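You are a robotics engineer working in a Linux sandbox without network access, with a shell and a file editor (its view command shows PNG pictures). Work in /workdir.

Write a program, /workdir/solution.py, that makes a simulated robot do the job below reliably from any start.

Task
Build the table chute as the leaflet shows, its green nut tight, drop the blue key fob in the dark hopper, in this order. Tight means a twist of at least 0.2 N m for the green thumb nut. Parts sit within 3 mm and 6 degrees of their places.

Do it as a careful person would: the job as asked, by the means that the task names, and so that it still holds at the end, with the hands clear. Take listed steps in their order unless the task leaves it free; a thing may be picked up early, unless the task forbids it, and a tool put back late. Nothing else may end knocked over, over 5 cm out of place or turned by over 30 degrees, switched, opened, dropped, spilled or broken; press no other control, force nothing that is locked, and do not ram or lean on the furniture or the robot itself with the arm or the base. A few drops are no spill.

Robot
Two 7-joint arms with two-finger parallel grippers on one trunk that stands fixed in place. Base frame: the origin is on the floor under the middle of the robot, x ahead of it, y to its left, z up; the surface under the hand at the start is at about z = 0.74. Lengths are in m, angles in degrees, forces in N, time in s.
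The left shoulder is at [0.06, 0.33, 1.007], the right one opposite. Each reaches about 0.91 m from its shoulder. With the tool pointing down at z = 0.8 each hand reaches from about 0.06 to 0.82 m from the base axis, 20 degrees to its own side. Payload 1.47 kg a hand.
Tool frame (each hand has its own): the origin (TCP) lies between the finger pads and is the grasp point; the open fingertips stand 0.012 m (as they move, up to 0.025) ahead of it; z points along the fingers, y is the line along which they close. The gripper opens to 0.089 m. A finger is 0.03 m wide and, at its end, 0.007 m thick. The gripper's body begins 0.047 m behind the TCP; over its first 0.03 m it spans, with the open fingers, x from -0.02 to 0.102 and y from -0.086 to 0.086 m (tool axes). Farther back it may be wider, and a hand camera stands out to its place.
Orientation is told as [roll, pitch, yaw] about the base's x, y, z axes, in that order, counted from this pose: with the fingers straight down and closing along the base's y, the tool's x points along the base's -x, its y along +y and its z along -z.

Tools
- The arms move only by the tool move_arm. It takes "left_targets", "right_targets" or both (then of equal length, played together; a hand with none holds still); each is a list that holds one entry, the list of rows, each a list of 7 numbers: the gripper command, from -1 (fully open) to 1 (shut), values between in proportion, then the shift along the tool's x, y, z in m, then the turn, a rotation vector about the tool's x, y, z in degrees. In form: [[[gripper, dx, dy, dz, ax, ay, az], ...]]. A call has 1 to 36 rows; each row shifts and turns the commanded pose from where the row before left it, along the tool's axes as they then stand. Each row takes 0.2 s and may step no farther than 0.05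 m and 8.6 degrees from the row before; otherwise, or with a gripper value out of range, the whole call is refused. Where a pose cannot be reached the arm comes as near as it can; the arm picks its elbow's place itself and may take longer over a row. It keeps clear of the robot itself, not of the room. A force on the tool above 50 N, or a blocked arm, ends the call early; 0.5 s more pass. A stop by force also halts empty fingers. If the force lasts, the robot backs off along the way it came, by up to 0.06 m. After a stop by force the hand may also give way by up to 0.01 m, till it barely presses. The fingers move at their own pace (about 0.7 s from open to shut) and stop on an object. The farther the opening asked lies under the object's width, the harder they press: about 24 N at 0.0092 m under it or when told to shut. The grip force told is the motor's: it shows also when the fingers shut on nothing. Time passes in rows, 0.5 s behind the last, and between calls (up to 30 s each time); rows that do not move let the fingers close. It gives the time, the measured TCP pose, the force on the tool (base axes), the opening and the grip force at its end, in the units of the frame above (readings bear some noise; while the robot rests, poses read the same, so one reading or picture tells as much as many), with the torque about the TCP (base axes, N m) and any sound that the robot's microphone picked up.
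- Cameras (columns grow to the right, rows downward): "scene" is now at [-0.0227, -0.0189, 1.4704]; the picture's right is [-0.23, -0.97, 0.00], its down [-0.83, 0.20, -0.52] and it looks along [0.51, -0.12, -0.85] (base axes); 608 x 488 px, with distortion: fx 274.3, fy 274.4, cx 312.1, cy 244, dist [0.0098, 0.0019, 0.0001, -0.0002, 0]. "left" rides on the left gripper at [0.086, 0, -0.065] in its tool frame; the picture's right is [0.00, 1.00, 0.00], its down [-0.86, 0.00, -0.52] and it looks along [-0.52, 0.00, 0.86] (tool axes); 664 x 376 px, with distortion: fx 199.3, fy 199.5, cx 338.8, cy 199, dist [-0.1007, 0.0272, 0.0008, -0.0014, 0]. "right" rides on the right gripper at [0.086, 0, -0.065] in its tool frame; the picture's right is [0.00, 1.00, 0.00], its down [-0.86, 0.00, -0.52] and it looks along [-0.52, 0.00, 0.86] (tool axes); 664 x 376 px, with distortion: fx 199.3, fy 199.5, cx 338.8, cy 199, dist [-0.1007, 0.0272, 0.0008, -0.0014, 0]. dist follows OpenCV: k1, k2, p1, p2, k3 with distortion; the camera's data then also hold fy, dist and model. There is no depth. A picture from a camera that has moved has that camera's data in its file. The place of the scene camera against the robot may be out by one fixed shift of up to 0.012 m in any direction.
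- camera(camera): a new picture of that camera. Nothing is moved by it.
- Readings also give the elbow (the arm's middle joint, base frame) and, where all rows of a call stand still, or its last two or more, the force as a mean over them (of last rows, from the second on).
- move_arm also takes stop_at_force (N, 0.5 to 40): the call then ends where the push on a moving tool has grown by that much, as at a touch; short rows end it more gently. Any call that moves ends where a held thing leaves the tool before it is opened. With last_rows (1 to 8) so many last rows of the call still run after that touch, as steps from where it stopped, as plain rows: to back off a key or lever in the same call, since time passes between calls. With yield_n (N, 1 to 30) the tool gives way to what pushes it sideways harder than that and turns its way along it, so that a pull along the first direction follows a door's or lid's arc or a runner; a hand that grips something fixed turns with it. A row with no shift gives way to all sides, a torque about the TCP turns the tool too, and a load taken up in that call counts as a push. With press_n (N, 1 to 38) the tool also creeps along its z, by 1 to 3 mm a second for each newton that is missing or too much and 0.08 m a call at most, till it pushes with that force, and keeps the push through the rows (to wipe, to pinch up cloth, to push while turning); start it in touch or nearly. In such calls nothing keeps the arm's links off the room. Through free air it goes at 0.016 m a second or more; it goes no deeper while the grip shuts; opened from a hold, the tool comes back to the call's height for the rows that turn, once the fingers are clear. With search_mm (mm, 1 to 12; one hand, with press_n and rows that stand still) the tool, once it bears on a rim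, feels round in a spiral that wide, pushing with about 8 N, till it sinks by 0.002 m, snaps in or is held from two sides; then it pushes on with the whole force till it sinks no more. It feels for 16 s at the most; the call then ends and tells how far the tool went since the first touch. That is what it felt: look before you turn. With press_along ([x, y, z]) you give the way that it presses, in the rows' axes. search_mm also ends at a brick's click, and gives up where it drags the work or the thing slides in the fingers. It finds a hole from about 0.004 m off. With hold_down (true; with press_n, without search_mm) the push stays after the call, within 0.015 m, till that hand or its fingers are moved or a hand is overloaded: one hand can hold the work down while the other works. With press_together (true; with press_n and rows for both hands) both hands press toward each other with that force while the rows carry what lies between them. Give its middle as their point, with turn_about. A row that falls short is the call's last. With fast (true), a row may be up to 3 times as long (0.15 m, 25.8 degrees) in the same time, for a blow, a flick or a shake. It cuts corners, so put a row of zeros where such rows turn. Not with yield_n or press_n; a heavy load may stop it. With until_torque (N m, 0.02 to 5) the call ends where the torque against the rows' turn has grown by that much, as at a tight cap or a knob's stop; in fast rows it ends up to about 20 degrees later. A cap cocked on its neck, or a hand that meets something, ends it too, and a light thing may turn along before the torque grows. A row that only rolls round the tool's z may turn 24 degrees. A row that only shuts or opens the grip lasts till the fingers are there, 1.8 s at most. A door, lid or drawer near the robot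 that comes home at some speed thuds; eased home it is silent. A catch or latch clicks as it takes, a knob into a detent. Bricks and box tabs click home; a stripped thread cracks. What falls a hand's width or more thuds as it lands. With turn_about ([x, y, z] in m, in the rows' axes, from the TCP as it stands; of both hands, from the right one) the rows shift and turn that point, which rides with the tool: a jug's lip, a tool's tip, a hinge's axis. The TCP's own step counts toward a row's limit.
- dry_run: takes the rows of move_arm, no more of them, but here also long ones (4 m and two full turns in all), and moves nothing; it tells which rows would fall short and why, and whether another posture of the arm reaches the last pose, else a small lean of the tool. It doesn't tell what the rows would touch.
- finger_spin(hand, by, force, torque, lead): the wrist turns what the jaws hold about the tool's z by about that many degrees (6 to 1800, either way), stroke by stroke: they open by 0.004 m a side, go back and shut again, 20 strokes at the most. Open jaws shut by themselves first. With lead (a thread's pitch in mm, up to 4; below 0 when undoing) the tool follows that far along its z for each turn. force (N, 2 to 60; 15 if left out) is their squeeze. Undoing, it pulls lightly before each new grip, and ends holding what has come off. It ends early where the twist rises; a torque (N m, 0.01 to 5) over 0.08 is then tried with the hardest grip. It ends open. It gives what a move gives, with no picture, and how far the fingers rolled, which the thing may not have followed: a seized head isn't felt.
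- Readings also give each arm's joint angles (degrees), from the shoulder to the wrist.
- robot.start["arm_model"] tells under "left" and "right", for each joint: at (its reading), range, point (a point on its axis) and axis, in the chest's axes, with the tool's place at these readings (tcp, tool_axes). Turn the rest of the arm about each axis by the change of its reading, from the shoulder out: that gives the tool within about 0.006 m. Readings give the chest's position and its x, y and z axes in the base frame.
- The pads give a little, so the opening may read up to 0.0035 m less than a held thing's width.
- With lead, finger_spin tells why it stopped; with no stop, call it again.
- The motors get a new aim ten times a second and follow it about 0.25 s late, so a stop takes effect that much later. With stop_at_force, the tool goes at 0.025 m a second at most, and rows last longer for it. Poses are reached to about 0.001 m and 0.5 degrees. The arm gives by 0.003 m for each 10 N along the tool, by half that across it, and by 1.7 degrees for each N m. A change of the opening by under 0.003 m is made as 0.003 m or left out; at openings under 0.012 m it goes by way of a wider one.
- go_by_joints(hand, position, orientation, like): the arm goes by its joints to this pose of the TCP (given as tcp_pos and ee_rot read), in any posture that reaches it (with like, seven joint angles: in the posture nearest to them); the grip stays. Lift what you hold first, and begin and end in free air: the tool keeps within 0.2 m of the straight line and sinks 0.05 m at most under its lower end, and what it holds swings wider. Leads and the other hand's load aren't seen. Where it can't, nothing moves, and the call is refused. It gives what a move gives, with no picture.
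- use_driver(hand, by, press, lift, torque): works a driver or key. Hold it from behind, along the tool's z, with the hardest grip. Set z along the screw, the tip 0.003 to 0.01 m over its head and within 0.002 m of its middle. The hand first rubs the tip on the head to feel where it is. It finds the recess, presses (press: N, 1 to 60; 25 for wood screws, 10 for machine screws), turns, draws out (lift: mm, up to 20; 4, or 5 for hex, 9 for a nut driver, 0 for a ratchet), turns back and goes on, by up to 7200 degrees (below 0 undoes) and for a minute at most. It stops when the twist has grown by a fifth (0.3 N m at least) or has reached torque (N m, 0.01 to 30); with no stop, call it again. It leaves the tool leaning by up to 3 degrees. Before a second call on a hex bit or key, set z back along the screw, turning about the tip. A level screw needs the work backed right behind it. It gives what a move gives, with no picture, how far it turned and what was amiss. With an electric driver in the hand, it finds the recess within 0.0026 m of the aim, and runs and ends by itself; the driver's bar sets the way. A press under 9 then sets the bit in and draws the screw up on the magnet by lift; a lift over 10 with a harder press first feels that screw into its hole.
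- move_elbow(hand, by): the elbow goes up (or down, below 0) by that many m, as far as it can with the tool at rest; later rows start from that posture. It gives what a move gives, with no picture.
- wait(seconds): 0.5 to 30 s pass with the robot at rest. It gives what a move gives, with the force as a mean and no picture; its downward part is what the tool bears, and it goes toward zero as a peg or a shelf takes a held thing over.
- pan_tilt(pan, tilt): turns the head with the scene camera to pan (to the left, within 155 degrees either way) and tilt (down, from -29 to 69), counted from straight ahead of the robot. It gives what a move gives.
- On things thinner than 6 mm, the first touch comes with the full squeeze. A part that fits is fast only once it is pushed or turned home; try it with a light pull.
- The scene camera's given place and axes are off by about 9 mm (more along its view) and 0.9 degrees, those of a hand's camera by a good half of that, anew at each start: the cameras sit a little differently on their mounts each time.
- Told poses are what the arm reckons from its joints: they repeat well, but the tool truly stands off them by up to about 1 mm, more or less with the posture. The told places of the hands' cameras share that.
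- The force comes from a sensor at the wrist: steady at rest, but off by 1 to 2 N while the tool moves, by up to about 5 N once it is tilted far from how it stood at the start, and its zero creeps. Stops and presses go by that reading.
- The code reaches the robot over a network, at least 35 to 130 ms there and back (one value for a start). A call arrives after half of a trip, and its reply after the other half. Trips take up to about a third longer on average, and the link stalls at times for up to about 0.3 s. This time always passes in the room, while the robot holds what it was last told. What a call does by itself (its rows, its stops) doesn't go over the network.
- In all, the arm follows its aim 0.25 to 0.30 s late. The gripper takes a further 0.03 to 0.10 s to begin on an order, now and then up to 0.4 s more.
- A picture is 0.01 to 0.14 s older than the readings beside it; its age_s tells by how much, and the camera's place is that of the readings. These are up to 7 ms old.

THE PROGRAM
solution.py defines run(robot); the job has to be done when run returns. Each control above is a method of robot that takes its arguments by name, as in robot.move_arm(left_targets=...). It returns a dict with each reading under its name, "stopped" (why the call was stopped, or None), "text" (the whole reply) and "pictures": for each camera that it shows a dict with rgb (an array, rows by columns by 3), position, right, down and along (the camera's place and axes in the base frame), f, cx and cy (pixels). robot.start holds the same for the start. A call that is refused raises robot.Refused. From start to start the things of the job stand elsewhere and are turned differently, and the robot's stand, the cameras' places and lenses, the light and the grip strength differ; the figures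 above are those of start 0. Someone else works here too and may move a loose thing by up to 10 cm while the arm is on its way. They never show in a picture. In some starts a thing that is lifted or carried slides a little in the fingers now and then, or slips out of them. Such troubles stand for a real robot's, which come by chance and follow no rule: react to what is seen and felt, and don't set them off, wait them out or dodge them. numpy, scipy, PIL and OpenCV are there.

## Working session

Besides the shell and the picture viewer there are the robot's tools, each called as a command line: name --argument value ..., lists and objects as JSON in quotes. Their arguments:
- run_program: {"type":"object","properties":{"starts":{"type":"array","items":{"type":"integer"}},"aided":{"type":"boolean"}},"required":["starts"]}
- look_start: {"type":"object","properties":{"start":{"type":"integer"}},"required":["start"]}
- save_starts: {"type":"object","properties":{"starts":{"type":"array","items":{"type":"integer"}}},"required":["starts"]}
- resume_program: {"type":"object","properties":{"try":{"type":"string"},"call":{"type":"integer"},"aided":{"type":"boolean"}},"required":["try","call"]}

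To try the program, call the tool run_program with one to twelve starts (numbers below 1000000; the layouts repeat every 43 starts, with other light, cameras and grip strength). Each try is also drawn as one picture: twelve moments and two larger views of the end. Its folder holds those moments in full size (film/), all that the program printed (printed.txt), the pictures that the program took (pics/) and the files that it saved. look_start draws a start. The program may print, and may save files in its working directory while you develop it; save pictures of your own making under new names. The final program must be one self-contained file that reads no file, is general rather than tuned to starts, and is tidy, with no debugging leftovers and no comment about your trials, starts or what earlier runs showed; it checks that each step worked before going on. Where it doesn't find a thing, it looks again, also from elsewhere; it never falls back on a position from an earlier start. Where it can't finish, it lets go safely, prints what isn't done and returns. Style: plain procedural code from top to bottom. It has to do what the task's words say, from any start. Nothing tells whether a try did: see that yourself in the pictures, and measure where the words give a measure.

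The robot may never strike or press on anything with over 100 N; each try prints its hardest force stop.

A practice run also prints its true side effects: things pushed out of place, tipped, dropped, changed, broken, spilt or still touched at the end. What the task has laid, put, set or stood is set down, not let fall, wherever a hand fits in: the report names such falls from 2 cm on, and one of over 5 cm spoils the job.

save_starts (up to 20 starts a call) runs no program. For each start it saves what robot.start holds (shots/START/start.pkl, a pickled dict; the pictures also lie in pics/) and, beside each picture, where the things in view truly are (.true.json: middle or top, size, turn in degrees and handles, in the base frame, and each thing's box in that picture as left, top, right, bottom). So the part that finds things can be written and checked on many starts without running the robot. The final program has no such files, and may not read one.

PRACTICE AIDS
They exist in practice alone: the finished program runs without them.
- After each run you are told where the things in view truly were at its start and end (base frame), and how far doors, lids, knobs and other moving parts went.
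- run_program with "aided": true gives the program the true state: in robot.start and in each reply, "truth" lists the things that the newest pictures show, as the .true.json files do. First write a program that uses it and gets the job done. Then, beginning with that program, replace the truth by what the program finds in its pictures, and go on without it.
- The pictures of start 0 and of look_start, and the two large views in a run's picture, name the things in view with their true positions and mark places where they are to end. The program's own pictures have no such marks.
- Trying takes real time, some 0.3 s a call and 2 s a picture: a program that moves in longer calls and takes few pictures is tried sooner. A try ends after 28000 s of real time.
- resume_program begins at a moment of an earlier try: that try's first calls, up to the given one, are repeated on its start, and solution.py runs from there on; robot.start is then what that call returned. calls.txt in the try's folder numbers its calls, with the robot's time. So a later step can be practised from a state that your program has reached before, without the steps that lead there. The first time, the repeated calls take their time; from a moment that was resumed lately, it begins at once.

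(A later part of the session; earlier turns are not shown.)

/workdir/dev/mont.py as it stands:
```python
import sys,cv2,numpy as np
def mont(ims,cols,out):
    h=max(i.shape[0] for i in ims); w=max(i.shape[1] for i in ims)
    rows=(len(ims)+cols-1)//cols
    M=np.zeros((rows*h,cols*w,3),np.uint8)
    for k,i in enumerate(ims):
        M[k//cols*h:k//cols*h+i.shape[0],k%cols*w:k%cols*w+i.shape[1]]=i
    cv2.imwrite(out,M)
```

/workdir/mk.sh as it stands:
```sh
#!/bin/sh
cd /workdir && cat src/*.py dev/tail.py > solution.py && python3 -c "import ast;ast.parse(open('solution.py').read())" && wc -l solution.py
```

```bash
cd /workdir && cat src/j_work.py dev/tail.py dev/env.py dev/ed.py
```

```text
# ---------------------------------------------------------------- keeping track of things

def follow(name, view):
    """Fits a known thing anew in one view; tells whether it is still about there."""
    backing, pose = settle(name, PLACES[name], [view])
    if backing > SEEN:
        PLACES[name] = pose
    return backing > SEEN


def search_for(robot, name):
    """Looks for a thing from four sides of where it last was, then over the whole table."""
    if name in PLACES:
        near = middle_of(name)
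        hand = min(HANDS, key=lambda hand: np.linalg.norm(ARMS[hand]["shoulder"] - near))
        if find(name, look_round(robot, hand, near, 0.98, 0.07), near):
            return True
    return find(name, survey(robot))


def follow_held(view):
    """Fits the held thing in the hand: where it was gripped, unless the view clearly says that it has slid."""
    model, tool = MODELS[HELD["name"]], view["tool"]
    fingers = [(hand_model(view["width"], True), tool)]
    firm, sliding = (stiffness_of((6, 1, play), (0.03, 2 * play, 0.03), tool[:3, :3]) for play in (0.1, 5))
    pose = fit(model, held_pose(tool), [view], firm, fingers, (4, 3, 2, 2), True)
    results = [(support(model, pose, [view], fingers, True) + 0.06, pose)]
    for x, z, angle in np.mgrid[-0.006:0.007:0.006, -0.006:0.013:0.006, -12:13:12].reshape(3, -1).T:
        start = tool @ shift(x, 0, z + 0.015) @ turn("y", angle) @ shift(z=-0.015) @ inverse(HELD["hold"])
        pose = fit(model, start, [view], sliding, fingers, (7, 5, 3, 2), True)
        results.append((support(model, pose, [view], fingers, True), pose))
    backing, pose = max(results, key=lambda entry: entry[0])
    if backing > 0.3:
        HELD["hold"] = inverse(pose) @ tool
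    return backing, results[0][0] - 0.06


def plate_offset(view):
    """The shift by which this view sees the plate off its place; it makes up for the arm's and the camera's errors."""
    model, place = MODELS["plate"], PLACES["plate"]
    blockers = blockers_for("plate") + [(MODELS[HELD["name"]], held_pose(view["tool"]))]
    pose = fit(model, place, [view], stiffness_of((1, 1, 0.01), (0.005, 0.005, 0.005)), blockers)
    return pose @ inverse(place)


def sits_home(name, view):
    backing, pose = settle(name, PLACES[name], [view], (4, 3, 2))
    return backing, np.linalg.norm(middle_of(name, pose) - middle_of(name)), apart(pose, PLACES[name])[1]


# ---------------------------------------------------------------- taking and putting

def still_held(robot, move):
    """Whether the fingers, shut anew, stand on the thing. If they don't, it has fallen somewhere under the hand."""
    hand = move["hand"]
    set_grip(robot, hand, 0)
    if abs(width_of(hand) - move["width"]) < min(4, 0.6 * move["width"]):
        return True
    if HELD:
        PLACES[move["name"]] = set_at(move["name"], STANCES[move["name"]][0], tool_of(hand)[:3, 3])
        HELD.clear()
    return False


def let_go(robot, hand, opening, way):
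    set_grip(robot, hand, opening)
    glide(robot, hand, shift(*way) @ tool_of(hand), stop_at_force=8)


def take(robot, move):
    """Comes to a thing with two looks, grips it and lifts it. Tells "held", "lost" or that it needs a new plan."""
    name, hand, (opening, way) = move["name"], move["hand"], move["coming"]
    planned = PLACES[name]
    if not use(robot, hand):
        return "again"
    set_grip(robot, hand, opening)
    if not travel(robot, hand, shift(*way) @ planned @ move["hold"]):
        return "again"
    for share in (0.5, 0):
        if not follow(name, look(robot, hand)):
            return "lost"
        if np.linalg.norm(middle_of(name) - middle_of(name, planned)) > 0.005 or apart(planned, PLACES[name])[1] > 7:
            return "again"
        tool = PLACES[name] @ move["hold"]
        if not glide(robot, hand, shift(*way * (share + 0.4)) @ tool, shift(*way * share) @ tool, stop_at_force=5):
            let_go(robot, hand, opening, way * 0.7)
            return "lost"
    if not still_held(robot, move):
        let_go(robot, hand, opening, way)
        return "lost"
    HELD.update(name=name, hold=move["hold"])
    del PLACES[name]
    glide(robot, hand, raised(tool, LIFT), stop_at_force=15)
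    return "held" if still_held(robot, move) else "lost"


def height_over(hand, goal):
    return middle_of(HELD["name"], held_pose(tool_of(hand)))[2] - middle_of(HELD["name"], goal)[2]


def press_down(robot, hand, newtons, **guards):
    send(robot, hand, [row(hand)] * 5, press_n=newtons, press_along=(-tool_of(hand)[2, :3]).tolist(), **guards)


def feel_home(robot, hand, goal, depth, reach):
    """Lowers the held part till it touches and feels round for its seat if it stands on the rim; tells if it is in."""
    tool = goal @ HELD["hold"]
    glide(robot, hand, raised(tool, depth + 0.005), raised(tool, -0.005), pace=0.004, stop_at_force=4)
    if height_over(hand, goal) > 0.003:
        press_down(robot, hand, 12, search_mm=reach)
    if height_over(hand, goal) < depth - 0.005:
        press_down(robot, hand, 14)
    return abs(height_over(hand, goal)) < 0.003


def twist_of(hand):
    return READING[hand + "_moment"][2]


def tighten(robot, move):
    """Screws the nut down from the stud's tip, stroke by stroke; tells whether it is home and tight."""
    hand, turned = move["hand"], 0
    stroke = stroke_from(hand, move["goal"] @ move["hold"])
    start = tool_of(hand)
    for _ in range(int(3600 / stroke)):
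        poses = [about_stud(degrees) @ start for degrees in np.arange(7.5, stroke + 1, 7.5)]
        free = glide(robot, hand, *poses, until_torque=0.3)
        if not free:
            robot.wait(seconds=0.5)
            return True
        turned += stroke
        start = raised(start, -PITCH * stroke / 360)
        set_grip(robot, hand, NUT_OPENING)
        glide(robot, hand, *poses[::-1], start)
        set_grip(robot, hand, 0)
    return False


def put(robot, move):
    """Carries the held thing to its goal, seats it or sets it down, and lets go; tells how that went."""
    name, hand = move["name"], move["hand"]
    for reach in (4, 6, 8):
        travel(robot, hand, raised(move["goal"], move["rise"]) @ HELD["hold"])
        if not still_held(robot, move):
            return "lost"
        view = look(robot, hand)
        follow_held(view)
        goal = plate_offset(view) @ move["goal"] if move["home"] else move["goal"]
        tool = goal @ HELD["hold"]
        if name == "fob" and move["home"]:
            done = glide(robot, hand, raised(tool, move["rise"] - 0.004), tool, stop_at_force=4)
        elif name == "nut" or not move["home"]:
            glide(robot, hand, raised(tool, move["rise"] - 0.006), raised(tool, -0.008), pace=0.004, stop_at_force=3)
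            done = not move["home"] or tighten(robot, move)
        else:
            done = feel_home(robot, hand, goal, seat_of(name)[1], reach)
        if done:
            break
        glide(robot, hand, raised(tool_of(hand), move["rise"] - height_over(hand, goal)), stop_at_force=15)
    else:
        return "stuck"
    PLACES[name] = move["goal"]
    HELD.clear()
    let_go(robot, hand, *move["going"])
    if not move["home"]:
        return "again"
    if name != "fob":
        sits_home(name, look(robot, hand))
    BUILT.append(name)
    return "home"


def nudge_dish(robot, name):
    """Slides the dish a little away from where a part lies or belongs, with shut fingers against its inner wall."""
    NUDGED.append(name)
    dish = PLACES["dish"]
    ends = [middle_of(name), middle_of(name, homes_of(name)[0])]
    away = unit(min(((middle_of("dish") - end) * (1, 1, 0) for end in ends), key=np.linalg.norm))
    ways = [turn("z", yaw)[:3, :3] @ away for yaw in (0, 20, -20, 40, -40)]
    way = max(ways, key=lambda way: room_for(BODIES["dish"], shift(*way * NUDGE) @ dish, ["dish", "plate", "table"], 0.005))
    x, y, z = middle_of("dish") + way * 0.035 + (0, 0, fingertip(0) * MM - 0.024)
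    tools = [fingers_down(x, y, z, np.degrees(np.arctan2(way[1], way[0])) + side) for side in (90, -90)]
    options = [(reach_cost(hand, tool, [STAND_OFF * UP, way * 0.06]), hand, tool) for hand in HANDS for tool in tools
               if min(room_for(hand_model(0), raised(tool, height), ["dish"]) for height in (0, 0.04, STAND_OFF)) > 0.004]
    cost, hand, tool = min(options, key=lambda entry: entry[0], default=(np.inf, None, None))
    if np.isfinite(cost) and use(robot, hand):
        set_grip(robot, hand, 0)
        if travel(robot, hand, raised(tool, STAND_OFF)) and glide(robot, hand, tool, stop_at_force=4):
            glide(robot, hand, shift(*way * (DISH_WALL - 0.035 + NUDGE)) @ tool, stop_at_force=10)
            pushed = (tool_of(hand) - tool)[:3, 3] @ way - (DISH_WALL - 0.035)
            PLACES["dish"] = shift(*way * max(pushed, 0)) @ dish
            glide(robot, hand, shift(*way * -0.015) @ tool_of(hand))
        glide(robot, hand, raised(tool_of(hand), STAND_OFF), stop_at_force=8)
        follow("dish", look(robot, hand))


def build(robot, name):
    """Brings one part home; tells whether that worked."""
    lost = None if name in PLACES else name
    for _ in range(10):
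        if lost and not search_for(robot, lost) and lost == name:
            return False
        move, lost = next_move(name), None
        if move is None:
            return False
        if move == "dish":
            nudge_dish(robot, name)
            continue
        state = take(robot, move)
        if state == "held":
            state = put(robot, move)
        if state in ("home", "stuck"):
            return state == "home"
        if state == "lost":
            lost = move["name"]
    return False


def run(robot):
    note(robot.start)
    for hand in HANDS:
        ARMS[hand], GRIPS[hand], MOUNTS[hand] = arm_geometry(robot.start, hand), OPEN, np.eye(4)
    views = [make_view(hand, robot.start["pictures"][hand], tool_of(hand), width_of(hand)) for hand in HANDS]
    find_plate(views)
    use(robot, "left")
    find_everything(views + survey(robot))
    for name in ORDER:
        if not build(robot, name):
            print("Not done:", ", ".join(part for part in ORDER if part not in BUILT))
            break
    park(robot, BUSY["hand"])


# ---- development logging
import pickle as _pk, time as _tm, traceback as _tb
_LOG = open('dev.txt', 'w'); _SHOTS = []; _DEPTH = [0]; _TRUTH = {}; _CALLS = [0]
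np.set_printoptions(precision=1, suppress=True, linewidth=200)
_TN={"short pillar":"short pillar","medium pillar":"medium pillar","tall pillar":"tall pillar","low section":"low slide section","medium section":"medium slide section","high section":"high-walled slide section","hopper":"dark hopper","nut":"green thumb nut","guard":"orange dish guard","sign":"green sign","fob":"blue key fob","dish":"clear dish","print board":"print board","pillar board":"pillar board","leaflet":"chute leaflet"}
def _log(*a):
    print('%4d %6.1f ' % (_CALLS[0], READING.get('time', 0)) + '  ' * _DEPTH[0], *a, file=_LOG, flush=True)
def _brief(x):
    if isinstance(x, dict):
        if 'coming' in x:
            a, b = (PLACES[x['name']] if x['name'] in PLACES else np.eye(4)) @ x['hold'], x['goal'] @ x['hold']
            return '<%s %s c%.1f w%.0f tilt %.0f/%.0f cam %.0f/%.0f open %.0f/%.0f>' % (x['name'], x['hand'], x['cost'], x['width'], tilt_of(a), tilt_of(b), heading(a), heading(b), x['coming'][0], x['going'][0]) + ('' if x['home'] else ' TABLE %s' % (x['goal'][:3, 3] * 1000))
        return 'view' if 'image' in x else 'dict'
    if isinstance(x, np.ndarray): return '%s y%.0f' % (x[:3, 3] * 1000, heading(x)) if x.shape == (4, 4) else str(x * 1000 if np.abs(x).max() < 2 else x)
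    if isinstance(x, (list, tuple)): return '[%d]' % len(x) if len(x) > 3 or isinstance(x, list) else '(' + ','.join(map(_brief, x)) + ')'
    if isinstance(x, (float, np.floating)): return '%.3f' % x
    return '' if isinstance(x, _Robot) else str(x)
def _state(): return {**{k: v for k, v in PLACES.items()}, **({'held': HELD['hold']} if HELD else {})}
def _wrap(name, changes=False):
    if name not in globals(): return
    f = globals()[name]
    def g(*a, **k):
        before, t = _state(), _tm.process_time()
        if name in ('take', 'put', 'search_for', 'tighten', 'nudge_dish'): _log(name, *map(_brief, a[:2]))
        _DEPTH[0] += 1
        try: r = f(*a, **k)
        finally: _DEPTH[0] -= 1
        extra = ''
        if changes:
            for n, p in _state().items():
                if n in before and p is not before[n] and (n == 'plate' or n not in BUILT):
                    if n == 'held': d = to_step(inverse(p) @ before[n]); d[:3] = carry(inverse(p), MODELS[HELD['name']]['middle']) - carry(inverse(before[n]), MODELS[HELD['name']]['middle'])
                    else: d = np.r_[middle_of(n, p) - middle_of(n, before[n]), to_step(p @ inverse(before[n]))[3:]]
                    extra += ' %s%s' % (n, d * [1e3, 1e3, 1e3, 57.3, 57.3, 57.3])
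        if name == 'feel_home': extra = 'seated-aim %s seated-global %s' % ((middle_of(HELD['name'], held_pose(tool_of(a[1]))) - middle_of(HELD['name'], a[2])) * 1000, (middle_of(HELD['name'], held_pose(tool_of(a[1]))) - middle_of(HELD['name'], homes_of(HELD['name'])[0])) * 1000)
        if name == 'follow': extra += ' sup %.2f' % settle(a[0], PLACES[a[0]], [a[1]])[0]
        if name == 'find_everything': extra = 'plate %s %.2f missing %s' % (PLACES['plate'][:2, 3] * 1000, heading(PLACES['plate']), [n for n in _TN if n not in PLACES])
        _log('=', name, _brief(r), extra, 'cpu%.0f' % (_tm.process_time() - t) if _tm.process_time() - t > 1 else '')
        return r
    globals()[name] = g
class _Robot:
    def __init__(s, r): s.r, s.start, s.Refused = r, r.start, r.Refused
    def __getattr__(s, n):
        def g(**k):
            _CALLS[0] += 1
            hand = k.get('hand') or k.get('camera') or ('left' if 'left_targets' in k else 'right')
            try: r = getattr(s.r, n)(**k)
            except s.r.Refused as e:
                _log('!REFUSED', n, e); raise
            for t in r.get('truth') or []:
                t = t if isinstance(t, dict) else {}
                if 'centre' in t:
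                    old = _TRUTH.get(t['name'])
                    if old and np.linalg.norm(np.subtract(old['centre'], t['centre'])) > 0.0025 and t['name'] != _TN.get(HELD.get('name')):
                        _log('#MOVED', t['name'], old['centre'], old['yaw'], '->', t['centre'], t['yaw'], t['tilt'])
                    _TRUTH[t['name']] = t
            if n == 'camera':
                pic = {a: b for a, b in r['pictures'][hand].items() if a != 'rgb'}
                _SHOTS.append(dict(call=_CALLS[0], hand=hand, pic=pic, tool=tool_of(hand), width=width_of(hand), places=dict(PLACES), mounts=dict(MOUNTS), held=dict(HELD), built=list(BUILT), truth=r.get('truth'), reading={a: b for a, b in READING.items() if a not in ('pictures', 'truth', 'text', 'arm_model')}))
                t = _TRUTH.get(_TN.get(HELD.get('name')))
                _log('.look', hand, 'held err %s yaw %s tilt %s' % ((middle_of(HELD['name'], held_pose(tool_of(hand))) - t['centre']) * 1000, t['yaw'], t['tilt']) if t and r.get('truth') else '')
                return r
            rows = (k.get('left_targets') or k.get('right_targets') or [[]])[0]
            opts = {a: b for a, b in k.items() if a not in ('left_targets', 'right_targets', 'hand', 'position', 'orientation', 'like', 'press_along')}
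            odd = ''
            if n == 'go_by_joints':
                odd = 'dt%.1f dq%.0f off%.0f' % (r['time'] - READING['time'], np.abs(np.subtract(k['like'], joints_of(hand))).max(), np.abs(np.subtract(k['like'], r[hand + '_joint angles'])).max())
            said = [l for l in r['text'].split('\n') if l.strip() and l.split(':')[0].strip() not in r]
            _log('.' + n, hand[0], len(rows) or '', opts or '', odd, np.array(r[hand + '_tcp_pos']) * 1000, 'F', np.array(r[hand + '_force']), 'M%.2f' % r[hand + '_moment'][2] if HELD.get('name') == 'nut' else '', 'w%.1f' % (r[hand + '_grip_width'] * 1000), (r['stopped'] or '').split('; the commanded')[0].replace('the force on the tool changed by as much as was asked', 'touch').replace('stopped in ', '').replace(' (%s hand)' % hand, ''), ' | '.join(said)[:400],
                 {a: r[a] for a in r if a not in s.start and a not in ('stopped', 'text', 'truth') and not any(w in a for w in ('mean force', 'joints allow', 'stopped in'))} or '')
            return r
        return g
for _n in ('take', 'put', 'next_move', 'park', 'find_everything', 'search_for', 'tighten', 'feel_home', 'set_aside', 'nudge_dish', 'in_the_way', 'plate_offset'): _wrap(_n)
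for _n in ('follow', 'follow_plate', 'follow_held', 'sits_home', 'check_near'): _wrap(_n, True)
_run = run
def run(robot):
    try: _run(_Robot(robot))
    except Exception:
        _log(_tb.format_exc()); print(_tb.format_exc()[-600:])
    _pk.dump(_SHOTS, open('shots.pkl', 'wb'))
import sys,os,pickle,time,glob,json
os.environ.setdefault('OMP_NUM_THREADS','1');os.environ.setdefault('OPENBLAS_NUM_THREADS','1')
sys.path.insert(0,'/workdir/dev')
for _f in sorted(glob.glob('/workdir/src/*.py')): exec(compile(open(_f).read(),_f,'exec'))
from mont import mont
np.set_printoptions(precision=3,suppress=True,linewidth=170)
cv2.setNumThreads(1)
def truth(s):
    D={}
    for f in glob.glob(f'/workdir/shots/{s%43}/pics/*.true.json'):
        for t in json.load(open(f))['things']: D[t['name']+('T' if 'top' in t else '')]=t
    return D
def overlay(v,items,z=1.0,c=None,size=None,flip=True,g=0.7):
    H,W=v['image'].shape[:2];size=size or (int(W*z),int(H*z));c=(W/2,H/2) if c is None else c;s=-z if flip else z
    A=np.array([[s,0,size[0]/2-s*c[0]],[0,s,size[1]/2-s*c[1]]])
    im=cv2.warpAffine((255*(np.clip(v['image'][:,:,::-1],0,255)/255.)**g).astype(np.uint8),A,size,flags=cv2.INTER_CUBIC)
    for it in items:
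        m,T=it[:2];_,px,_,_=visible_edges(v,m,T,*it[2:])
        for q in px: cv2.circle(im,tuple(int(x*16) for x in A@np.r_[q,1]),10,(0,0,255),-1,cv2.LINE_AA,4)
    return im
import multiprocessing as mp
plates=pickle.load(open('dev/plates.pkl','rb'))
def load(s,cal=False):
    MOUNTS.update({h:np.eye(4) for h in HANDS});PLACES.clear()
    V=[make_view(*l) for l in pickle.load(open(f'data/survey_{s}.pkl','rb'))]
    if cal:
        M,T=pickle.load(open(f'data/cal_{s}.pkl','rb'));MOUNTS.update(M);PLACES['plate']=T
    return V
SS=sorted(int(f.split('_')[1][:-4]) for f in glob.glob('data/survey_*'))
TN={"short pillar":"short pillar","medium pillar":"medium pillar","tall pillar":"tall pillar","low section":"low slide section","medium section":"medium slide section","high section":"high-walled slide section","hopper":"dark hopper","nut":"green thumb nut","guard":"orange dish guard","sign":"green sign","fob":"blue key fob","dish":"clear dish","print board":"print board","pillar board":"pillar board","leaflet":"chute leaflet"}
def err(s,n,T):
    t=truth(s).get(TN.get(n))
    if t is None: return '?'
    return '%s %d'%(','.join(map(str,((carry(T,MODELS[n]['middle'])-t['centre'])*1000).round().astype(int))),(heading(T)-t['yaw']+180)%360-180)
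def pmap(f,L):
    with mp.Pool(2) as P:
        for o in P.imap(f,L): print(o,flush=True)
def true_scene(s):
    "PLACES from the truth files, else from the survey"
    st=pickle.load(open(f'shots/{s}/start.pkl','rb'))
    for h in HANDS: ARMS[h]=arm_geometry(st,h);GRIPS[h]=OPEN
    note(st);PLACES.clear()
    if os.path.exists(f'data/pl_{s}.pkl'): PLACES.update(pickle.load(open(f'data/pl_{s}.pkl','rb')))
    else: return False
    return True
def desc(m,pose):
    if m is None: return 'NONE'
    a,b=pose@m['hold'],m['goal']@m['hold']
    return '%s c%.1f w%.0f tilt %.0f/%.0f cam %.0f/%.0f open %.0f/%.0f'%(m['hand'][0],m['cost'],m['width'],tilt_of(a),tilt_of(b),heading(a),heading(b),m['coming'][0],m['going'][0])+('' if m.get('home',1) else ' TABLE %s'%m['goal'][:3,3].round(2))
def shots(run):
    "the logged looks of a run, by call number"
    d=glob.glob(f'runs/{run}*')[0] if not os.path.isdir(str(run)) else run
    F=sorted((f for f in glob.glob(d+'/pics/*.png') if not os.path.basename(f).startswith('000_') and 'scene' not in f),key=lambda f:int(os.path.basename(f).split('_')[0]))
    L=pickle.load(open(d+'/shots.pkl','rb'));F=F[len(F)-len(L):]
    return {s['call']:dict(s,file=f) for s,f in zip(L,F)}
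def restore(s):
    PLACES.clear();PLACES.update(s['places']);MOUNTS.update(s['mounts']);HELD.clear();HELD.update(s['held']);BUILT[:]=s['built'];READING.update(s['reading'])
    rgb=cv2.imread(s['file'])[:,:,::-1]
    return make_view(s['hand'],dict(s['pic'],rgb=rgb),s['tool'],s['width'])
def grid(ims,n,path='view/a.png'):
    while len(ims)%n: ims.append(ims[0]*0)
    cv2.imwrite(path,np.vstack([np.hstack(ims[k:k+n]) for k in range(0,len(ims),n)]))
def edit(p,*pairs):
    s=open(p).read()
    for a,b in pairs:
        assert a in s,(p,a)
        s=s.replace(a,b)
    open(p,'w').write(s)
def cut(p,a,b,new=''):
    s=open(p).read();i=s.index(a);j=s.index(b,i+1) if b else len(s)
    open(p,'w').write(s[:i]+new+s[j:])
```

View /workdir/start0/pics/000_scene.png

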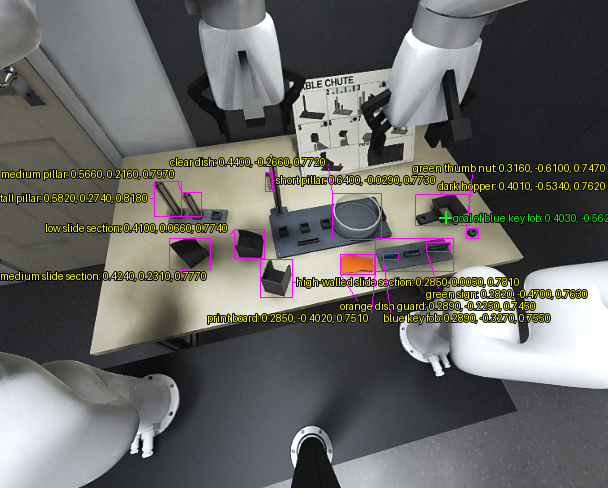

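```bash
cd /workdir && ./mk.sh && ls runs view && ls runs/008* && cat runs/008*/printed.txt | head -20
```

```text
1745 solution.py
runs:
004_start4
005_start2
006_start34
007_start0
007_start11
007_start14
007_start17
007_start22
007_start23
007_start30
007_start32
007_start38
007_start4
007_start7
007_start9
008_start0

view:
a.png
b.png
l004.png
l015.png
m0.png
m1.png
calls.txt
dev.txt
film
film.png
pics
printed.txt
shots.pkl
solution.py
```

run_program --starts '[0]' --aided true

```text
start 0: the program ran to its end; ended at 311 s after 157 calls; force stops 0; side effects: slide funnel is still touched; picture: runs/009_start0/film.png
truly, at the start (base frame, m): short pillar middle [0.64, -0.029, 0.773], turned -172.0 degrees; low slide section middle [0.41, 0.066, 0.774], turned -104.0 degrees; medium pillar middle [0.566, 0.216, 0.797], turned -105.0 degrees; medium slide section middle [0.424, 0.231, 0.777], turned -56.0 degrees; tall pillar middle [0.582, 0.274, 0.818], turned -105.0 degrees; high-walled slide section middle [0.285, 0.005, 0.781], turned -28.0 degrees; dark hopper middle [0.401, -0.534, 0.762], turned 5.0 degrees; green sign middle [0.282, -0.47, 0.763], turned -92.0 degrees; orange dish guard middle [0.289, -0.225, 0.745], turned 165.0 degrees; green thumb nut middle [0.316, -0.61, 0.747], turned -75.0 degrees; blue key fob middle [0.289, -0.327, 0.755], turned -92.0 degrees; dark hopper top [0.403, -0.562, 0.754], turned 5.0 degrees; clear dish middle [0.44, -0.266, 0.772], turned -90.0 degrees; print board middle [0.285, -0.402, 0.751], turned -92.0 degrees
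truly, at the end (base frame, m): low slide section middle [0.441, -0.178, 0.834], turned -90.0 degrees; medium pillar middle [0.44, -0.104, 0.799], turned -90.0 degrees; medium slide section middle [0.44, -0.11, 0.873], turned -90.0 degrees; tall pillar middle [0.44, -0.037, 0.82], turned 90.0 degrees; high-walled slide section middle [0.271, 0.55, 1.097], turned 0.0 degrees; dark hopper middle [0.401, -0.534, 0.762], turned 5.0 degrees; green sign middle [0.282, -0.47, 0.763], turned -92.0 degrees; orange dish guard middle [0.289, -0.225, 0.745], turned 165.0 degrees; green thumb nut middle [0.316, -0.61, 0.747], turned -75.0 degrees; blue key fob middle [0.289, -0.327, 0.755], turned -92.0 degrees; dark hopper top [0.403, -0.562, 0.754], turned 5.0 degrees; print board middle [0.285, -0.402, 0.751], turned -92.0 degrees
Not done: high section, hopper, nut, guard, sign, fob
```

```bash
cd /workdir && cut -c1-220 runs/009_start0/dev.txt
```

```text
   1    0.0    .go_by_joints r   dt3.3 dq68 off1 [ 269.3 -550.7 1130. ] F [0.2 0.1 0.4]  w88.8   
   1    3.3  = park True  
   2    3.3  .move_arm l 1   [ 391.3  -12.7 1160.8] F [0.  0.  0.1]  w88.8   
   3    4.1  .go_by_joints l   dt1.2 dq23 off7 [ 371.4    5.4 1080. ] F [0.  0.1 0.1]  w88.8   
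   4    5.3  .look left 
   5    5.3  .go_by_joints l   dt2.5 dq82 off1 [ 484.4  -69.3 1079.8] F [-0.1  0.2  0.5]  w88.8   
   6    7.8  .look left 
   7    7.8  .go_by_joints l   dt2.3 dq76 off3 [ 567.7   44.1 1080. ] F [-0.1  0.3  0.2]  w88.8   
   8   10.1  .look left 
   9   10.1  .go_by_joints l   dt2.4 dq82 off2 [ 462.3  129.7 1080. ] F [-0.1  0.1 -0.4]  w88.8   
  10   12.5  .look left 
  11   12.5    .go_by_joints l   dt2.8 dq62 off0 [ 270.9  549.8 1130.3] F [0.2 0.1 0.1]  w88.8   
  11   15.3  = park True  
  12   15.3  .move_arm r 1   [ 269.9 -550.1 1130. ] F [-0.1 -0.4  0.1]  w88.8   
  13   16.1  .go_by_joints r   dt6.0 dq267 off1 [ 389.3 -481.5 1080. ] F [-0.1 -0.2  0.1]  w88.8   
  14   22.1  .look right 
  15   22.1  .go_by_joints r   dt2.4 dq84 off7 [ 522.8 -505.1 1079.9] F [-0.5 -0.3  0.3]  w88.8   
  16   24.5  .look right 
  17   24.5  .go_by_joints r   dt2.3 dq72 off3 [ 553.4 -366.7 1079.9] F [ 0.  -0.2 -0.1]  w88.8   
  18   26.8  .look right 
  19   26.8  .go_by_joints r   dt2.5 dq82 off2 [ 422.8 -332.1 1080.1] F [0.1 0.1 0. ]  w88.8   
  20   29.3  .look right 
  20   29.3  = find_everything None plate [ 441.1 -266.1] 0.12 missing [] cpu36
  20   29.3  = next_move <short pillar right c1.3 w20 tilt 10/10 cam 7/90 open 40/40>  cpu3
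  20   29.3  take  <short pillar right c1.3 w20 tilt 10/10 cam 7/90 open 40/40>
  21   29.3    .move_arm r 1   [ 423.1 -332.  1080.1] F [0.  0.3 0.2]  w39.7   
  22   60.5    .go_by_joints r   dt3.5 dq139 off2 [642.9 -28.7 886.5] F [ 0.   0.4 -0.1]  w39.7   
  23   64.0    .look right 
  23   64.0    = follow True  short pillar[ 0.5 -0.9 -0.   0.   0.   3. ] sup 0.77 
  24   64.0    .move_arm r 2 {'stop_at_force': 5}  [642.8 -29.8 847.3] F [0.1 0.4 0.4]  w39.7   
  25   66.3    .look right 
  25   66.3    = follow True  short pillar[-1.5 -0.2 -0.   0.   0.  -0.3] sup 0.86 
  26   66.3    .move_arm r 2 {'stop_at_force': 5}  [642.  -29.2 806.7] F [-0.4  0.2  0.1]  w39.7   
  27   68.8    .move_arm r 1   [642.  -29.1 806.9] F [-0.3  0.4  0.4]  w20.0   
  28   70.0    .move_arm r 1 {'stop_at_force': 15}  [641.9 -29.7 846.7] F [-0.3  0.  -0.4]  w20.0   
  29   72.1    .move_arm r 1   [641.8 -29.7 846.4] F [-0.2 -0.1 -0.3]  w20.0   
  29   72.9  = take held  
  29   72.9  put  <short pillar right c1.3 w20 tilt 10/10 cam 0/90 open 40/40>
  30   72.9    .move_arm r 2   [641.5 -30.8 926.7] F [-0.4  0.7 -0.6]  w20.0   
  31   74.1    .go_by_joints r   dt2.6 dq89 off6 [ 440.6 -169.   964.9] F [ 0.5 -0.1  0. ]  w20.0   
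  32   76.7    .move_arm r 3   [ 441.5 -168.4  844.3] F [ 0.5  0.1 -0.5]  w20.0   
  33   77.8    .move_arm r 1   [ 441.2 -168.7  844.7] F [ 0.3  0.1 -0.3]  w20.0   
  34   78.6    .look right held err [ 0.3 -1.2 -0.2] yaw -90.0 tilt 0
  34   78.6    = follow_held (0.740,0.642)  held[-3.8  1.4  3.9  0.   4.4 -0. ] 
  34   78.6    = plate_offset [0.7 0.8 0. ] y0  
  35   78.6      .move_arm r 11 {'stop_at_force': 4}  [ 440.9 -159.9  835. ] F [0.1 0.5 0.4]  w20.0 row 7: touch  
  36   80.8      .move_arm r 5 {'press_n': 12, 'search_mm': 4}  [ 440.4 -164.4  819.6] F [ 0.9 -0.1  0.2]  w20.0 row 5: it sank and bears again, or is held from two sides  {'the right tool went since the first touch': [-
  37   86.6      .move_arm r 5 {'press_n': 14}  [ 440.6 -164.4  818.1] F [-3.9 -2.7 11.9]  w20.0   
  37   88.2    = feel_home True seated-aim [ 0.3 -4.1  0.7] seated-global [ 1.  -3.3  0.7] 
  38   88.2    #MOVED short pillar [0.441, -0.169, 0.785] -90.0 -> [0.44, -0.171, 0.781] -90.0 0
  38   88.2    .move_arm r 1   [ 440.5 -164.9  817.9] F [0.1 0.  0.2]  w40.0   
  39   90.0    .move_arm r 2 {'stop_at_force': 8}  [ 439.5 -149.5  891.7] F [0.2 0.2 0. ]  w40.0   
  40   93.7    .look right 
  40   93.7    = sits_home (0.817,0.002,0.412)  
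  40   93.7  = put home  
  40   93.7  = next_move <medium pillar left c0.7 w20 tilt 0/0 cam -107/-90 open 40/40>  
  40   93.7  take  <medium pillar left c0.7 w20 tilt 0/0 cam -107/-90 open 40/40>
  41   93.7      .go_by_joints r   dt3.4 dq56 off0 [ 270.6 -549.7 1130.6] F [-0.1 -0.1  0.3]  w40.0   
  41   97.1    = park True  
  42   97.1    .move_arm l 1   [ 270.   550.2 1130.1] F [ 0.   0.1 -0.2]  w40.3   
  43   99.0    .go_by_joints l   dt4.8 dq202 off1 [565.7 217.  929. ] F [0.1 0.1 0.2]  w40.3   
  44  103.8    .look left 
  44  103.8    = follow True  medium pillar[ 0.9  0.4  0.  -0.  -0.   3.1] sup 0.73 
  45  103.8    .move_arm l 2 {'stop_at_force': 5}  [566.5 217.6 889.2] F [ 0.3  0.1 -0.2]  w40.3   
  46  106.1    .look left 
  46  106.1    = follow True  medium pillar[-0.2  0.2  0.  -0.  -0.  -1.6] sup 0.76 
  47  106.1    .move_arm l 2 {'stop_at_force': 5}  [566.8 217.4 848.7] F [0.2 0.  0.1]  w40.3   
  48  108.3    .move_arm l 1   [566.8 217.6 849.1] F [ 0.  -0.1  0.9]  w20.0   
  49  109.5    .move_arm l 1 {'stop_at_force': 15}  [566.2 217.1 889.1] F [ 0.1  0.1 -0.5]  w20.0   
  50  111.7    .move_arm l 1   [566.1 217.1 888.8] F [ 0.   0.2 -0.4]  w20.0   
  50  112.5  = take held  
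  50  112.5  put  <medium pillar left c0.7 w20 tilt 0/0 cam 0/-90 open 40/40>
  51  112.5    .move_arm l 3   [ 566.5  217.9 1009.3] F [ 0.1 -0.1 -0.3]  w20.0   
  52  114.2    .go_by_joints l   dt1.9 dq61 off1 [ 440.5 -104.  1160.9] F [ 0.5 -0.2 -0.8]  w20.0   
  53  116.1    .move_arm l 7   [ 441.3 -105.3  881.8] F [ 0.4  0.1 -0.3]  w20.0   
  54  118.1    .move_arm l 1   [ 440.8 -104.9  881.2] F [ 0.1  0.  -0.5]  w20.0   
  55  118.9    .look left held err [-0.3  1.   0.1] yaw -90.0 tilt 1
  55  118.9    = follow_held (0.737,0.677)  held[-1.2 -0.1  0.  -0.  -0.  -0. ] 
  55  118.9    = plate_offset [-0.7  0.6  0. ] y0  
  56  118.9      .move_arm l 10 {'stop_at_force': 4}  [ 441.5 -103.2  869. ] F [0.2 1.4 0.7]  w20.0 row 5: touch  
  57  120.9      .move_arm l 5 {'press_n': 12, 'search_mm': 4}  [ 440.7 -104.1  851.1] F [0.  0.7 0.4]  w20.0 row 5: it sank and bears again, or is held from two sides  {'the left tool went since the first touch': [-0.00
  58  124.2      .move_arm l 5 {'press_n': 14}  [ 441.2 -104.7  850.7] F [-4.3  5.5 14.8]  w20.0   
  58  125.8    = feel_home True seated-aim [ 1.   0.2 -0.4] seated-global [ 0.3  0.8 -0.4] 
  59  125.8    .move_arm l 1   [ 441.  -104.7  851. ] F [0.1 0.1 0. ]  w40.0   
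  60  127.6    .move_arm l 2 {'stop_at_force': 8}  [ 440.8 -103.9  922.9] F [0.1 0.3 0. ]  w40.0   
  61  131.3    .look left 
  61  131.3    = sits_home (0.584,0.002,0.389)  
  61  131.3  = put home  
  61  131.3  = next_move <tall pillar left c0.4 w20 tilt 0/0 cam -14/-180 open 40/40>  cpu1
  61  131.3  take  <tall pillar left c0.4 w20 tilt 0/0 cam -14/-180 open 40/40>
  62  131.3    .move_arm l 1   [ 440.8 -103.8  922.5] F [0.1 0.3 0.1]  w40.0   
  63  133.6    .move_arm l 3   [ 440.2 -103.  1042.1] F [ 0.2 -0.1 -0.5]  w40.0   
  64  134.9    .go_by_joints l   dt2.3 dq37 off1 [ 581.5  271.  1012. ] F [0.3 0.1 0.1]  w40.0   
  65  137.2    .move_arm l 1   [580.7 274.9 972.5] F [0.6 0.  0. ]  w40.0   
  66  138.7    .look left 
  66  138.7    = follow True  tall pillar[-0.7  1.  -0.  -0.   0.  -0.2] sup 0.72 
  67  138.7    .move_arm l 2 {'stop_at_force': 5}  [580.2 273.6 932.2] F [0.2 0.  0.3]  w40.0   
  68  141.0    .look left 
  68  141.0    = follow True  tall pillar[-0.3  0.   0.   0.  -0.  -0.5] sup 0.74 
  69  141.0    .move_arm l 2 {'stop_at_force': 5}  [579.7 273.8 892.1] F [0.2 0.4 0.2]  w40.0   
  70  143.3    .move_arm l 1   [579.6 273.8 892.1] F [0.2 0.3 0.3]  w20.0   
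  71  144.4    .move_arm l 1 {'stop_at_force': 15}  [580.1 274.  932.1] F [ 0.1  0.  -0.5]  w20.0   
  72  146.6    .move_arm l 1   [580.2 273.7 932. ] F [ 0.2 -0.1 -0.5]  w20.0   
  72  147.4  = take held  
  72  147.4  put  <tall pillar left c0.4 w20 tilt 0/0 cam 90/-180 open 40/40>
  73  147.4    .go_by_joints l   dt3.4 dq126 off3 [ 440.6  -37.5 1045.1] F [ 0.2  0.1 -0.6]  w20.0   
  74  150.8    .move_arm l 3   [441.  -36.8 923.6] F [ 0.1  0.  -0.4]  w20.0   
  75  151.9    .move_arm l 1   [440.9 -36.4 923.6] F [ 0.1 -0.2 -0.6]  w20.0   
  76  152.7    .look left held err [ 2.  -0.1  0. ] yaw 90.0 tilt 0
  76  152.7    = follow_held (0.829,0.769)  held[-0.5 -0.5 -0.   0.   0.1 -0. ] 
  76  152.7    = plate_offset [ 0.4  0.1 -0. ] y0  
  77  152.7      .move_arm l 10 {'stop_at_force': 4}  [440.9 -36.3 894.1] F [1.  0.3 0.6]  w20.0 row 10: touch  
  78  155.8      .move_arm l 5 {'press_n': 14}  [441.5 -37.6 893.9] F [-1.4  2.1 14.5]  w20.0   
  78  157.4    = feel_home True seated-aim [ 1.1 -0.9 -0.2] seated-global [ 1.5 -0.8 -0.2] 
  79  157.4    .move_arm l 1   [441.2 -37.4 894. ] F [0.1 0.1 0.1]  w40.0   
  80  158.8    .move_arm l 2 {'stop_at_force': 8}  [440.  -36.1 964.4] F [0.2 0.1 0.1]  w40.0   
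  81  163.3    .look left 
  81  163.3    = sits_home (0.739,0.001,0.005)  
  81  163.3  = put home  
  81  163.3  = next_move <low section left c0.3 w56 tilt 0/0 cam 77/90 open 76/76>  cpu1
  81  163.3  take  <low section left c0.3 w56 tilt 0/0 cam 77/90 open 76/76>
  82  163.3    .move_arm l 1   [440.1 -36.1 964.6] F [0.3 0.  0.1]  w75.2   
  83  165.9    .move_arm l 1   [ 440.7  -36.  1005.2] F [0.3 0.  0.2]  w75.2   
  84  167.0    .go_by_joints l   dt5.6 dq247 off3 [411.3  65.7 952.5] F [ 0.2  0.1 -0.1]  w75.2   
  85  172.6    .move_arm l 2   [410.7  64.4 873.2] F [0.4 0.  0.3]  w75.2   
  86  173.6    .look left 
  86  173.6    = follow True  low section[-0.5 -1.1 -0.   0.  -0.  -0.5] sup 0.59 
  87  173.6    .move_arm l 2 {'stop_at_force': 5}  [410.2  64.2 832.5] F [ 0.6 -0.1  0. ]  w75.2   
  88  175.8    .look left 
  88  175.8    = follow True  low section[-0.2 -0.2  0.   0.  -0.  -0.1] sup 0.57 
  89  175.8    .move_arm l 2 {'stop_at_force': 5}  [410.5  64.6 792.8] F [ 0.4 -0.1  0.2]  w75.2   
  90  178.1    .move_arm l 1   [410.4  64.7 792.9] F [ 0.3 -0.1  0.3]  w56.0   
  91  179.8    .move_arm l 1 {'stop_at_force': 15}  [410.2  64.2 833. ] F [ 0.5  0.  -0.2]  w56.0   
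  92  181.9    .move_arm l 1   [409.9  64.4 832.6] F [ 0.4  0.  -0.2]  w56.0   
  92  182.7  = take held  
  92  182.7  put  <low section left c0.3 w56 tilt 0/0 cam -180/90 open 76/76>
  93  182.7    .move_arm l 3   [409.9  63.9 952.4] F [ 0.3  0.  -0.6]  w56.0   
  94  184.2    .go_by_joints l   dt2.0 dq61 off1 [ 440.7 -179.5  998.9] F [ 0.4  0.1 -0.2]  w56.0   
  95  186.2    .move_arm l 3   [ 440.4 -178.6  879. ] F [ 0.1  0.1 -0.2]  w56.0   
  96  188.1    .move_arm l 1   [ 440.5 -178.6  878.9] F [ 0.2  0.2 -0.3]  w56.0   
  97  188.9    .look left held err [-0.6 -1.7  0.2] yaw -90.0 tilt 0
  97  188.9    = follow_held (0.513,0.413)  held[-0.5  0.9 -1.3 -0.   0.4  0. ] 
  97  188.9    = plate_offset [-0.4 -1.4  0. ] y-0  
  98  188.9      .move_arm l 10 {'stop_at_force': 4}  [ 440.1 -178.7  852.7] F [0.4 0.  0.5]  w56.0 row 10: touch  
  99  192.0      .move_arm l 5 {'press_n': 14}  [ 440.6 -180.3  851.8] F [-2.   3.  12.9]  w56.0   
  99  193.5    = feel_home True seated-aim [ 1.1 -1.   0.3] seated-global [ 0.7 -2.3  0.3] 
 100  193.5    .move_arm l 1   [ 440.5 -180.4  852.1] F [0.2 0.  0. ]  w76.0   
 101  194.9    .move_arm l 2 {'stop_at_force': 8}  [ 439.9 -178.7  921.9] F [0.5 0.2 0. ]  w76.0   
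 102  198.7    .look left 
 102  198.7    = sits_home (0.550,0.001,0.043)  
 102  198.7  = put home  
 102  198.7  = next_move <medium section left c0.3 w56 tilt 0/0 cam 124/90 open 76/76>  
 102  198.7  take  <medium section left c0.3 w56 tilt 0/0 cam 124/90 open 76/76>
 103  198.7    .move_arm l 1   [ 439.9 -178.7  921.6] F [0.5 0.4 0. ]  w76.0   
 104  200.0    .move_arm l 2   [ 440.3 -178.5 1000.5] F [ 0.6  0.1 -0.8]  w76.0   
 105  201.1    .go_by_joints l   dt2.1 dq67 off0 [423.2 230.6 997.4] F [0.4 0.1 0. ]  w76.0   
 106  203.2    .move_arm l 3   [423.5 230.2 876.8] F [ 0.3 -0.1 -0.3]  w76.0   
 107  204.3    .look left 
 107  204.3    = follow True  medium section[ 1.  -0.6 -0.   0.   0.  -0.3] sup 0.65 
 108  204.3    .move_arm l 2 {'stop_at_force': 5}  [424.9 230.  837.1] F [ 0.5 -0.1  0.2]  w76.0   
 109  206.6    .look left 
 109  206.6    = follow True  medium section[-0.1 -0.3 -0.  -0.  -0.  -0.1] sup 0.65 
 110  206.6    .move_arm l 2 {'stop_at_force': 5}  [424.5 229.3 796.2] F [ 0.3  0.  -0.1]  w76.0   
 111  208.8    .move_arm l 1   [424.5 229.3 796.5] F [ 0.5  0.  -0.1]  w56.0   
 112  210.3    .move_arm l 1 {'stop_at_force': 15}  [423.8 229.6 836.8] F [ 0.3  0.  -0.5]  w56.0   
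 113  212.5    .move_arm l 1   [423.8 229.6 836.5] F [ 0.4 -0.1 -0.6]  w56.0   
 113  213.3  = take held  
 113  213.3  put  <medium section left c0.3 w56 tilt 0/0 cam -180/90 open 76/76>
 114  213.3    .move_arm l 2   [424.8 229.7 916.9] F [ 0.4  0.1 -0.3]  w56.0   
 115  214.5    .go_by_joints l   dt3.2 dq84 off1 [ 441.2 -111.1 1119.6] F [ 0.5  0.2 -0.7]  w56.0   
 116  217.7    .move_arm l 5   [ 439.8 -111.6  918.2] F [ 0.5  0.3 -0.5]  w56.0   
 117  219.4    .move_arm l 1   [ 439.9 -111.8  918.6] F [ 0.5  0.1 -0.5]  w56.0   
 118  220.2    .look left held err [-0.1 -1.9 -0.6] yaw -90.0 tilt 0
 118  220.2    = follow_held (0.503,0.443)  held[-0.6  0.7 -0.1  0.  -0.   0. ] 
 118  220.2    = plate_offset [-0.2 -0.9  0. ] y-0  
 119  220.2      .move_arm l 8 {'stop_at_force': 4}  [ 440.3 -112.5  892.3] F [0.4 0.4 0.4]  w56.0 row 8: touch  
 120  223.0      .move_arm l 5 {'press_n': 14}  [ 441.2 -114.3  891.6] F [-1.2  1.6 13.2]  w56.0   
 120  224.5    = feel_home True seated-aim [ 1.4 -2.4 -1.1] seated-global [ 1.2 -3.3 -1.1] 
 121  224.5    .move_arm l 1   [ 441.  -114.2  891.8] F [ 0.5  0.2 -0.1]  w76.0   
 122  225.9    .move_arm l 2 {'stop_at_force': 8}  [ 440.5 -112.1  961.8] F [ 0.4  0.  -0.2]  w76.0   
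 123  229.7    .look left 
 123  229.7    = sits_home (0.386,0.001,0.124)  
 123  229.7  = put home  
 123  229.7  = next_move <high section left c0.5 w56 tilt 0/0 cam -29/-90 open 76/76>  
 123  229.7  take  <high section left c0.5 w56 tilt 0/0 cam -29/-90 open 76/76>
 124  229.7    .move_arm l 1   [ 440.5 -112.1  961.5] F [ 0.3  0.1 -0.1]  w76.0   
 125  231.1    .go_by_joints l   dt3.1 dq115 off5 [287.2   5.4 935.9] F [ 0.8 -0.1  0.1]  w76.0   
 126  234.2    .move_arm l 1   [286.5   4.9 895.4] F [0.6 0.1 0. ]  w76.0   
 127  235.1    .look left 
 127  235.1    = follow True  high section[-1.5 -0.2  0.  -0.  -0.   0.7] sup 0.52 
 128  235.1    .move_arm l 2 {'stop_at_force': 5}  [285.5   4.9 856.4] F [0.5 0.2 0.1]  w76.0   
 129  237.4    .look left 
 129  237.4    = follow True  high section[-0.1  0.3  0.   0.  -0.  -0.1] sup 0.51 
 130  237.4    .move_arm l 2 {'stop_at_force': 5}  [285.2   4.5 815.2] F [0.8 0.1 0. ]  w76.0   
 131  239.7    .move_arm l 1   [285.2   4.6 815.3] F [ 0.7  0.  -0.1]  w56.0   
 132  241.1    .move_arm l 1 {'stop_at_force': 15}  [285.2   4.7 856. ] F [ 0.6  0.3 -0.5]  w56.0   
 133  243.3    .move_arm l 1   [285.2   4.8 855.8] F [ 0.6  0.2 -0.5]  w56.0   
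 133  244.1  = take held  
 133  244.1  put  <high section left c0.5 w56 tilt 0/0 cam 0/-90 open 76/76>
 134  244.1    .move_arm l 2   [285.5   4.1 935.9] F [ 0.5  0.3 -0.6]  w56.0   
 135  246.0    .go_by_joints l   dt2.1 dq71 off0 [ 441.3  -44.2 1060.3] F [ 0.4 -0.2 -0.6]  w56.0   
 136  248.1    .move_arm l 2   [440.3 -45.3 983.6] F [0.6 1.2 4.5]  w56.0   
 137  249.1    .move_arm l 1   [440.3 -45.2 983.5] F [0.8 1.2 4.2]  w56.0   
 138  249.9    .look left held err [-0.5  1.  -0.9] yaw -90.0 tilt 3
 138  249.9    = follow_held (0.478,0.395)  held[ 0.1 -0.  -0.9  0.   2.9 -0. ] 
 138  249.9    = plate_offset [-0.3  1.  -0. ] y-0  
 139  249.9      .move_arm l 10 {'stop_at_force': 4}  [441.4 -45.3 983.7] F [0.3 0.3 0.8]  w56.0 row 3: touch  
 140  251.6      #MOVED medium slide section [0.44, -0.108, 0.874] -90.0 -> [0.449, -0.107, 0.875] -90.0 9
 140  251.6      .move_arm l 5 {'press_n': 12, 'search_mm': 4}  [447.6 -42.6 974.5] F [-0.1  0.4  1.4]  w56.0 row 5: it sank and bears again, or is held from two sides  {'the left tool went since the first touch': [0.006
 140  261.9    = feel_home False seated-aim [12.  -1.5 21. ] seated-global [11.7 -0.4 21. ] 
 141  261.9    #MOVED medium slide section [0.449, -0.107, 0.875] -90.0 -> [0.442, -0.108, 0.875] -90.0 6
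 141  261.9    .move_arm l 1 {'stop_at_force': 15}  [448.8 -42.4 978. ] F [ 0.8  0.3 -1.2]  w56.0   
 142  262.6    .move_arm l 1   [ 447.6  -41.8 1018. ] F [ 0.9  0.3 -1.3]  w56.0   
 143  263.5    .go_by_joints l   dt1.0 dq16 off1 [ 440.6  -46.5 1019.2] F [ 0.6  0.1 -0.6]  w56.0   
 144  264.5    #MOVED medium slide section [0.442, -0.109, 0.875] -90.0 -> [0.44, -0.102, 0.875] -90.0 8
 144  264.5    .move_arm l 1   [440.9 -46.4 982.6] F [0.7 0.2 3.8]  w56.0   
 145  265.3    .move_arm l 1   [440.8 -45.9 982.2] F [0.6 0.1 3.3]  w56.0   
 146  266.1    .look left held err [-0.2  1.1  0.8] yaw -89.0 tilt 0
 146  266.1    = follow_held (0.464,0.404)  held[ 0.1  0.1 -0.   0.  -0.  -0. ] 
 146  266.1    = plate_offset [-0.3  1.1 -0. ] y-0  
 147  266.1      .move_arm l 10 {'stop_at_force': 4}  [440.9 -46.3 982.5] F [ 0.5 -0.1  2.1]  w56.0 row 3: touch  
 148  267.8      #MOVED medium slide section [0.44, -0.102, 0.875] -90.0 -> [0.436, -0.102, 0.876] -89.0 10
 148  267.8      .move_arm l 5 {'press_n': 12, 'search_mm': 6}  [436.1 -49.6 981.4] F [4.2 1.  7. ]  w56.0   {'the left tool went since the first touch': [-0.0049, -0.003, -0.0009]}
 148  284.8    = feel_home False seated-aim [-3.5 -4.7 27.7] seated-global [-3.9 -3.6 27.7] 
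 149  284.8    .move_arm l 1 {'stop_at_force': 15}  [436.9 -49.5 981.5] F [3.7 1.8 9.6]  w56.0   
 150  285.6    .move_arm l 1   [440.  -46.8 980.7] F [ 2.7  0.8 10.3]  w56.0   
 151  286.4    .move_arm l 1   [440.1 -46.7 980.6] F [ 3.1  1.5 10.7]  w56.0   
 152  287.2    .look left held err [0.1 1.2 0.3] yaw -90.0 tilt 0
 152  287.2    = follow_held (0.475,0.415)  held[-0.1  0.2 -0.   0.   0.  -0. ] 
 152  287.2    = plate_offset [-0.4  1.2 -0. ] y-0  
 153  287.2      .move_arm l 10 {'stop_at_force': 4}  [440.6 -46.3 980.7] F [ 0.9 -0.2  1.8]  w56.0 row 3: touch  
 154  288.9      #MOVED medium slide section [0.438, -0.101, 0.876] -90.0 -> [0.442, -0.103, 0.876] -90.0 10
 154  288.9      .move_arm l 5 {'press_n': 12, 'search_mm': 8}  [443.5 -52.  978.9] F [3.  1.8 7.4]  w56.0   {'the left tool went since the first touch': [0.0018, -0.0052, -0.001]}
 154  306.1    = feel_home False seated-aim [ 3.7 -7.4 25.2] seated-global [ 3.3 -6.2 25.2] 
 155  306.1    .move_arm l 1 {'stop_at_force': 15}  [442.9 -51.8 979.5] F [2.5 1.8 7.6]  w56.0   
 155  306.9  = put stuck  cpu2
 156  306.9    #MOVED medium slide section [0.441, -0.103, 0.876] -89.0 -> [0.44, -0.11, 0.873] -90.0 0
 156  306.9    .move_arm l 3   [ 442.7  -52.5 1094.6] F [ 0.5  0.6 -0.5]  w56.0   
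 157  308.4    .go_by_joints l   dt2.9 dq72 off1 [ 270.9  549.9 1129.8] F [ 0.2  0.3 -0.7]  w56.0   
 157  311.3  = park True  
```

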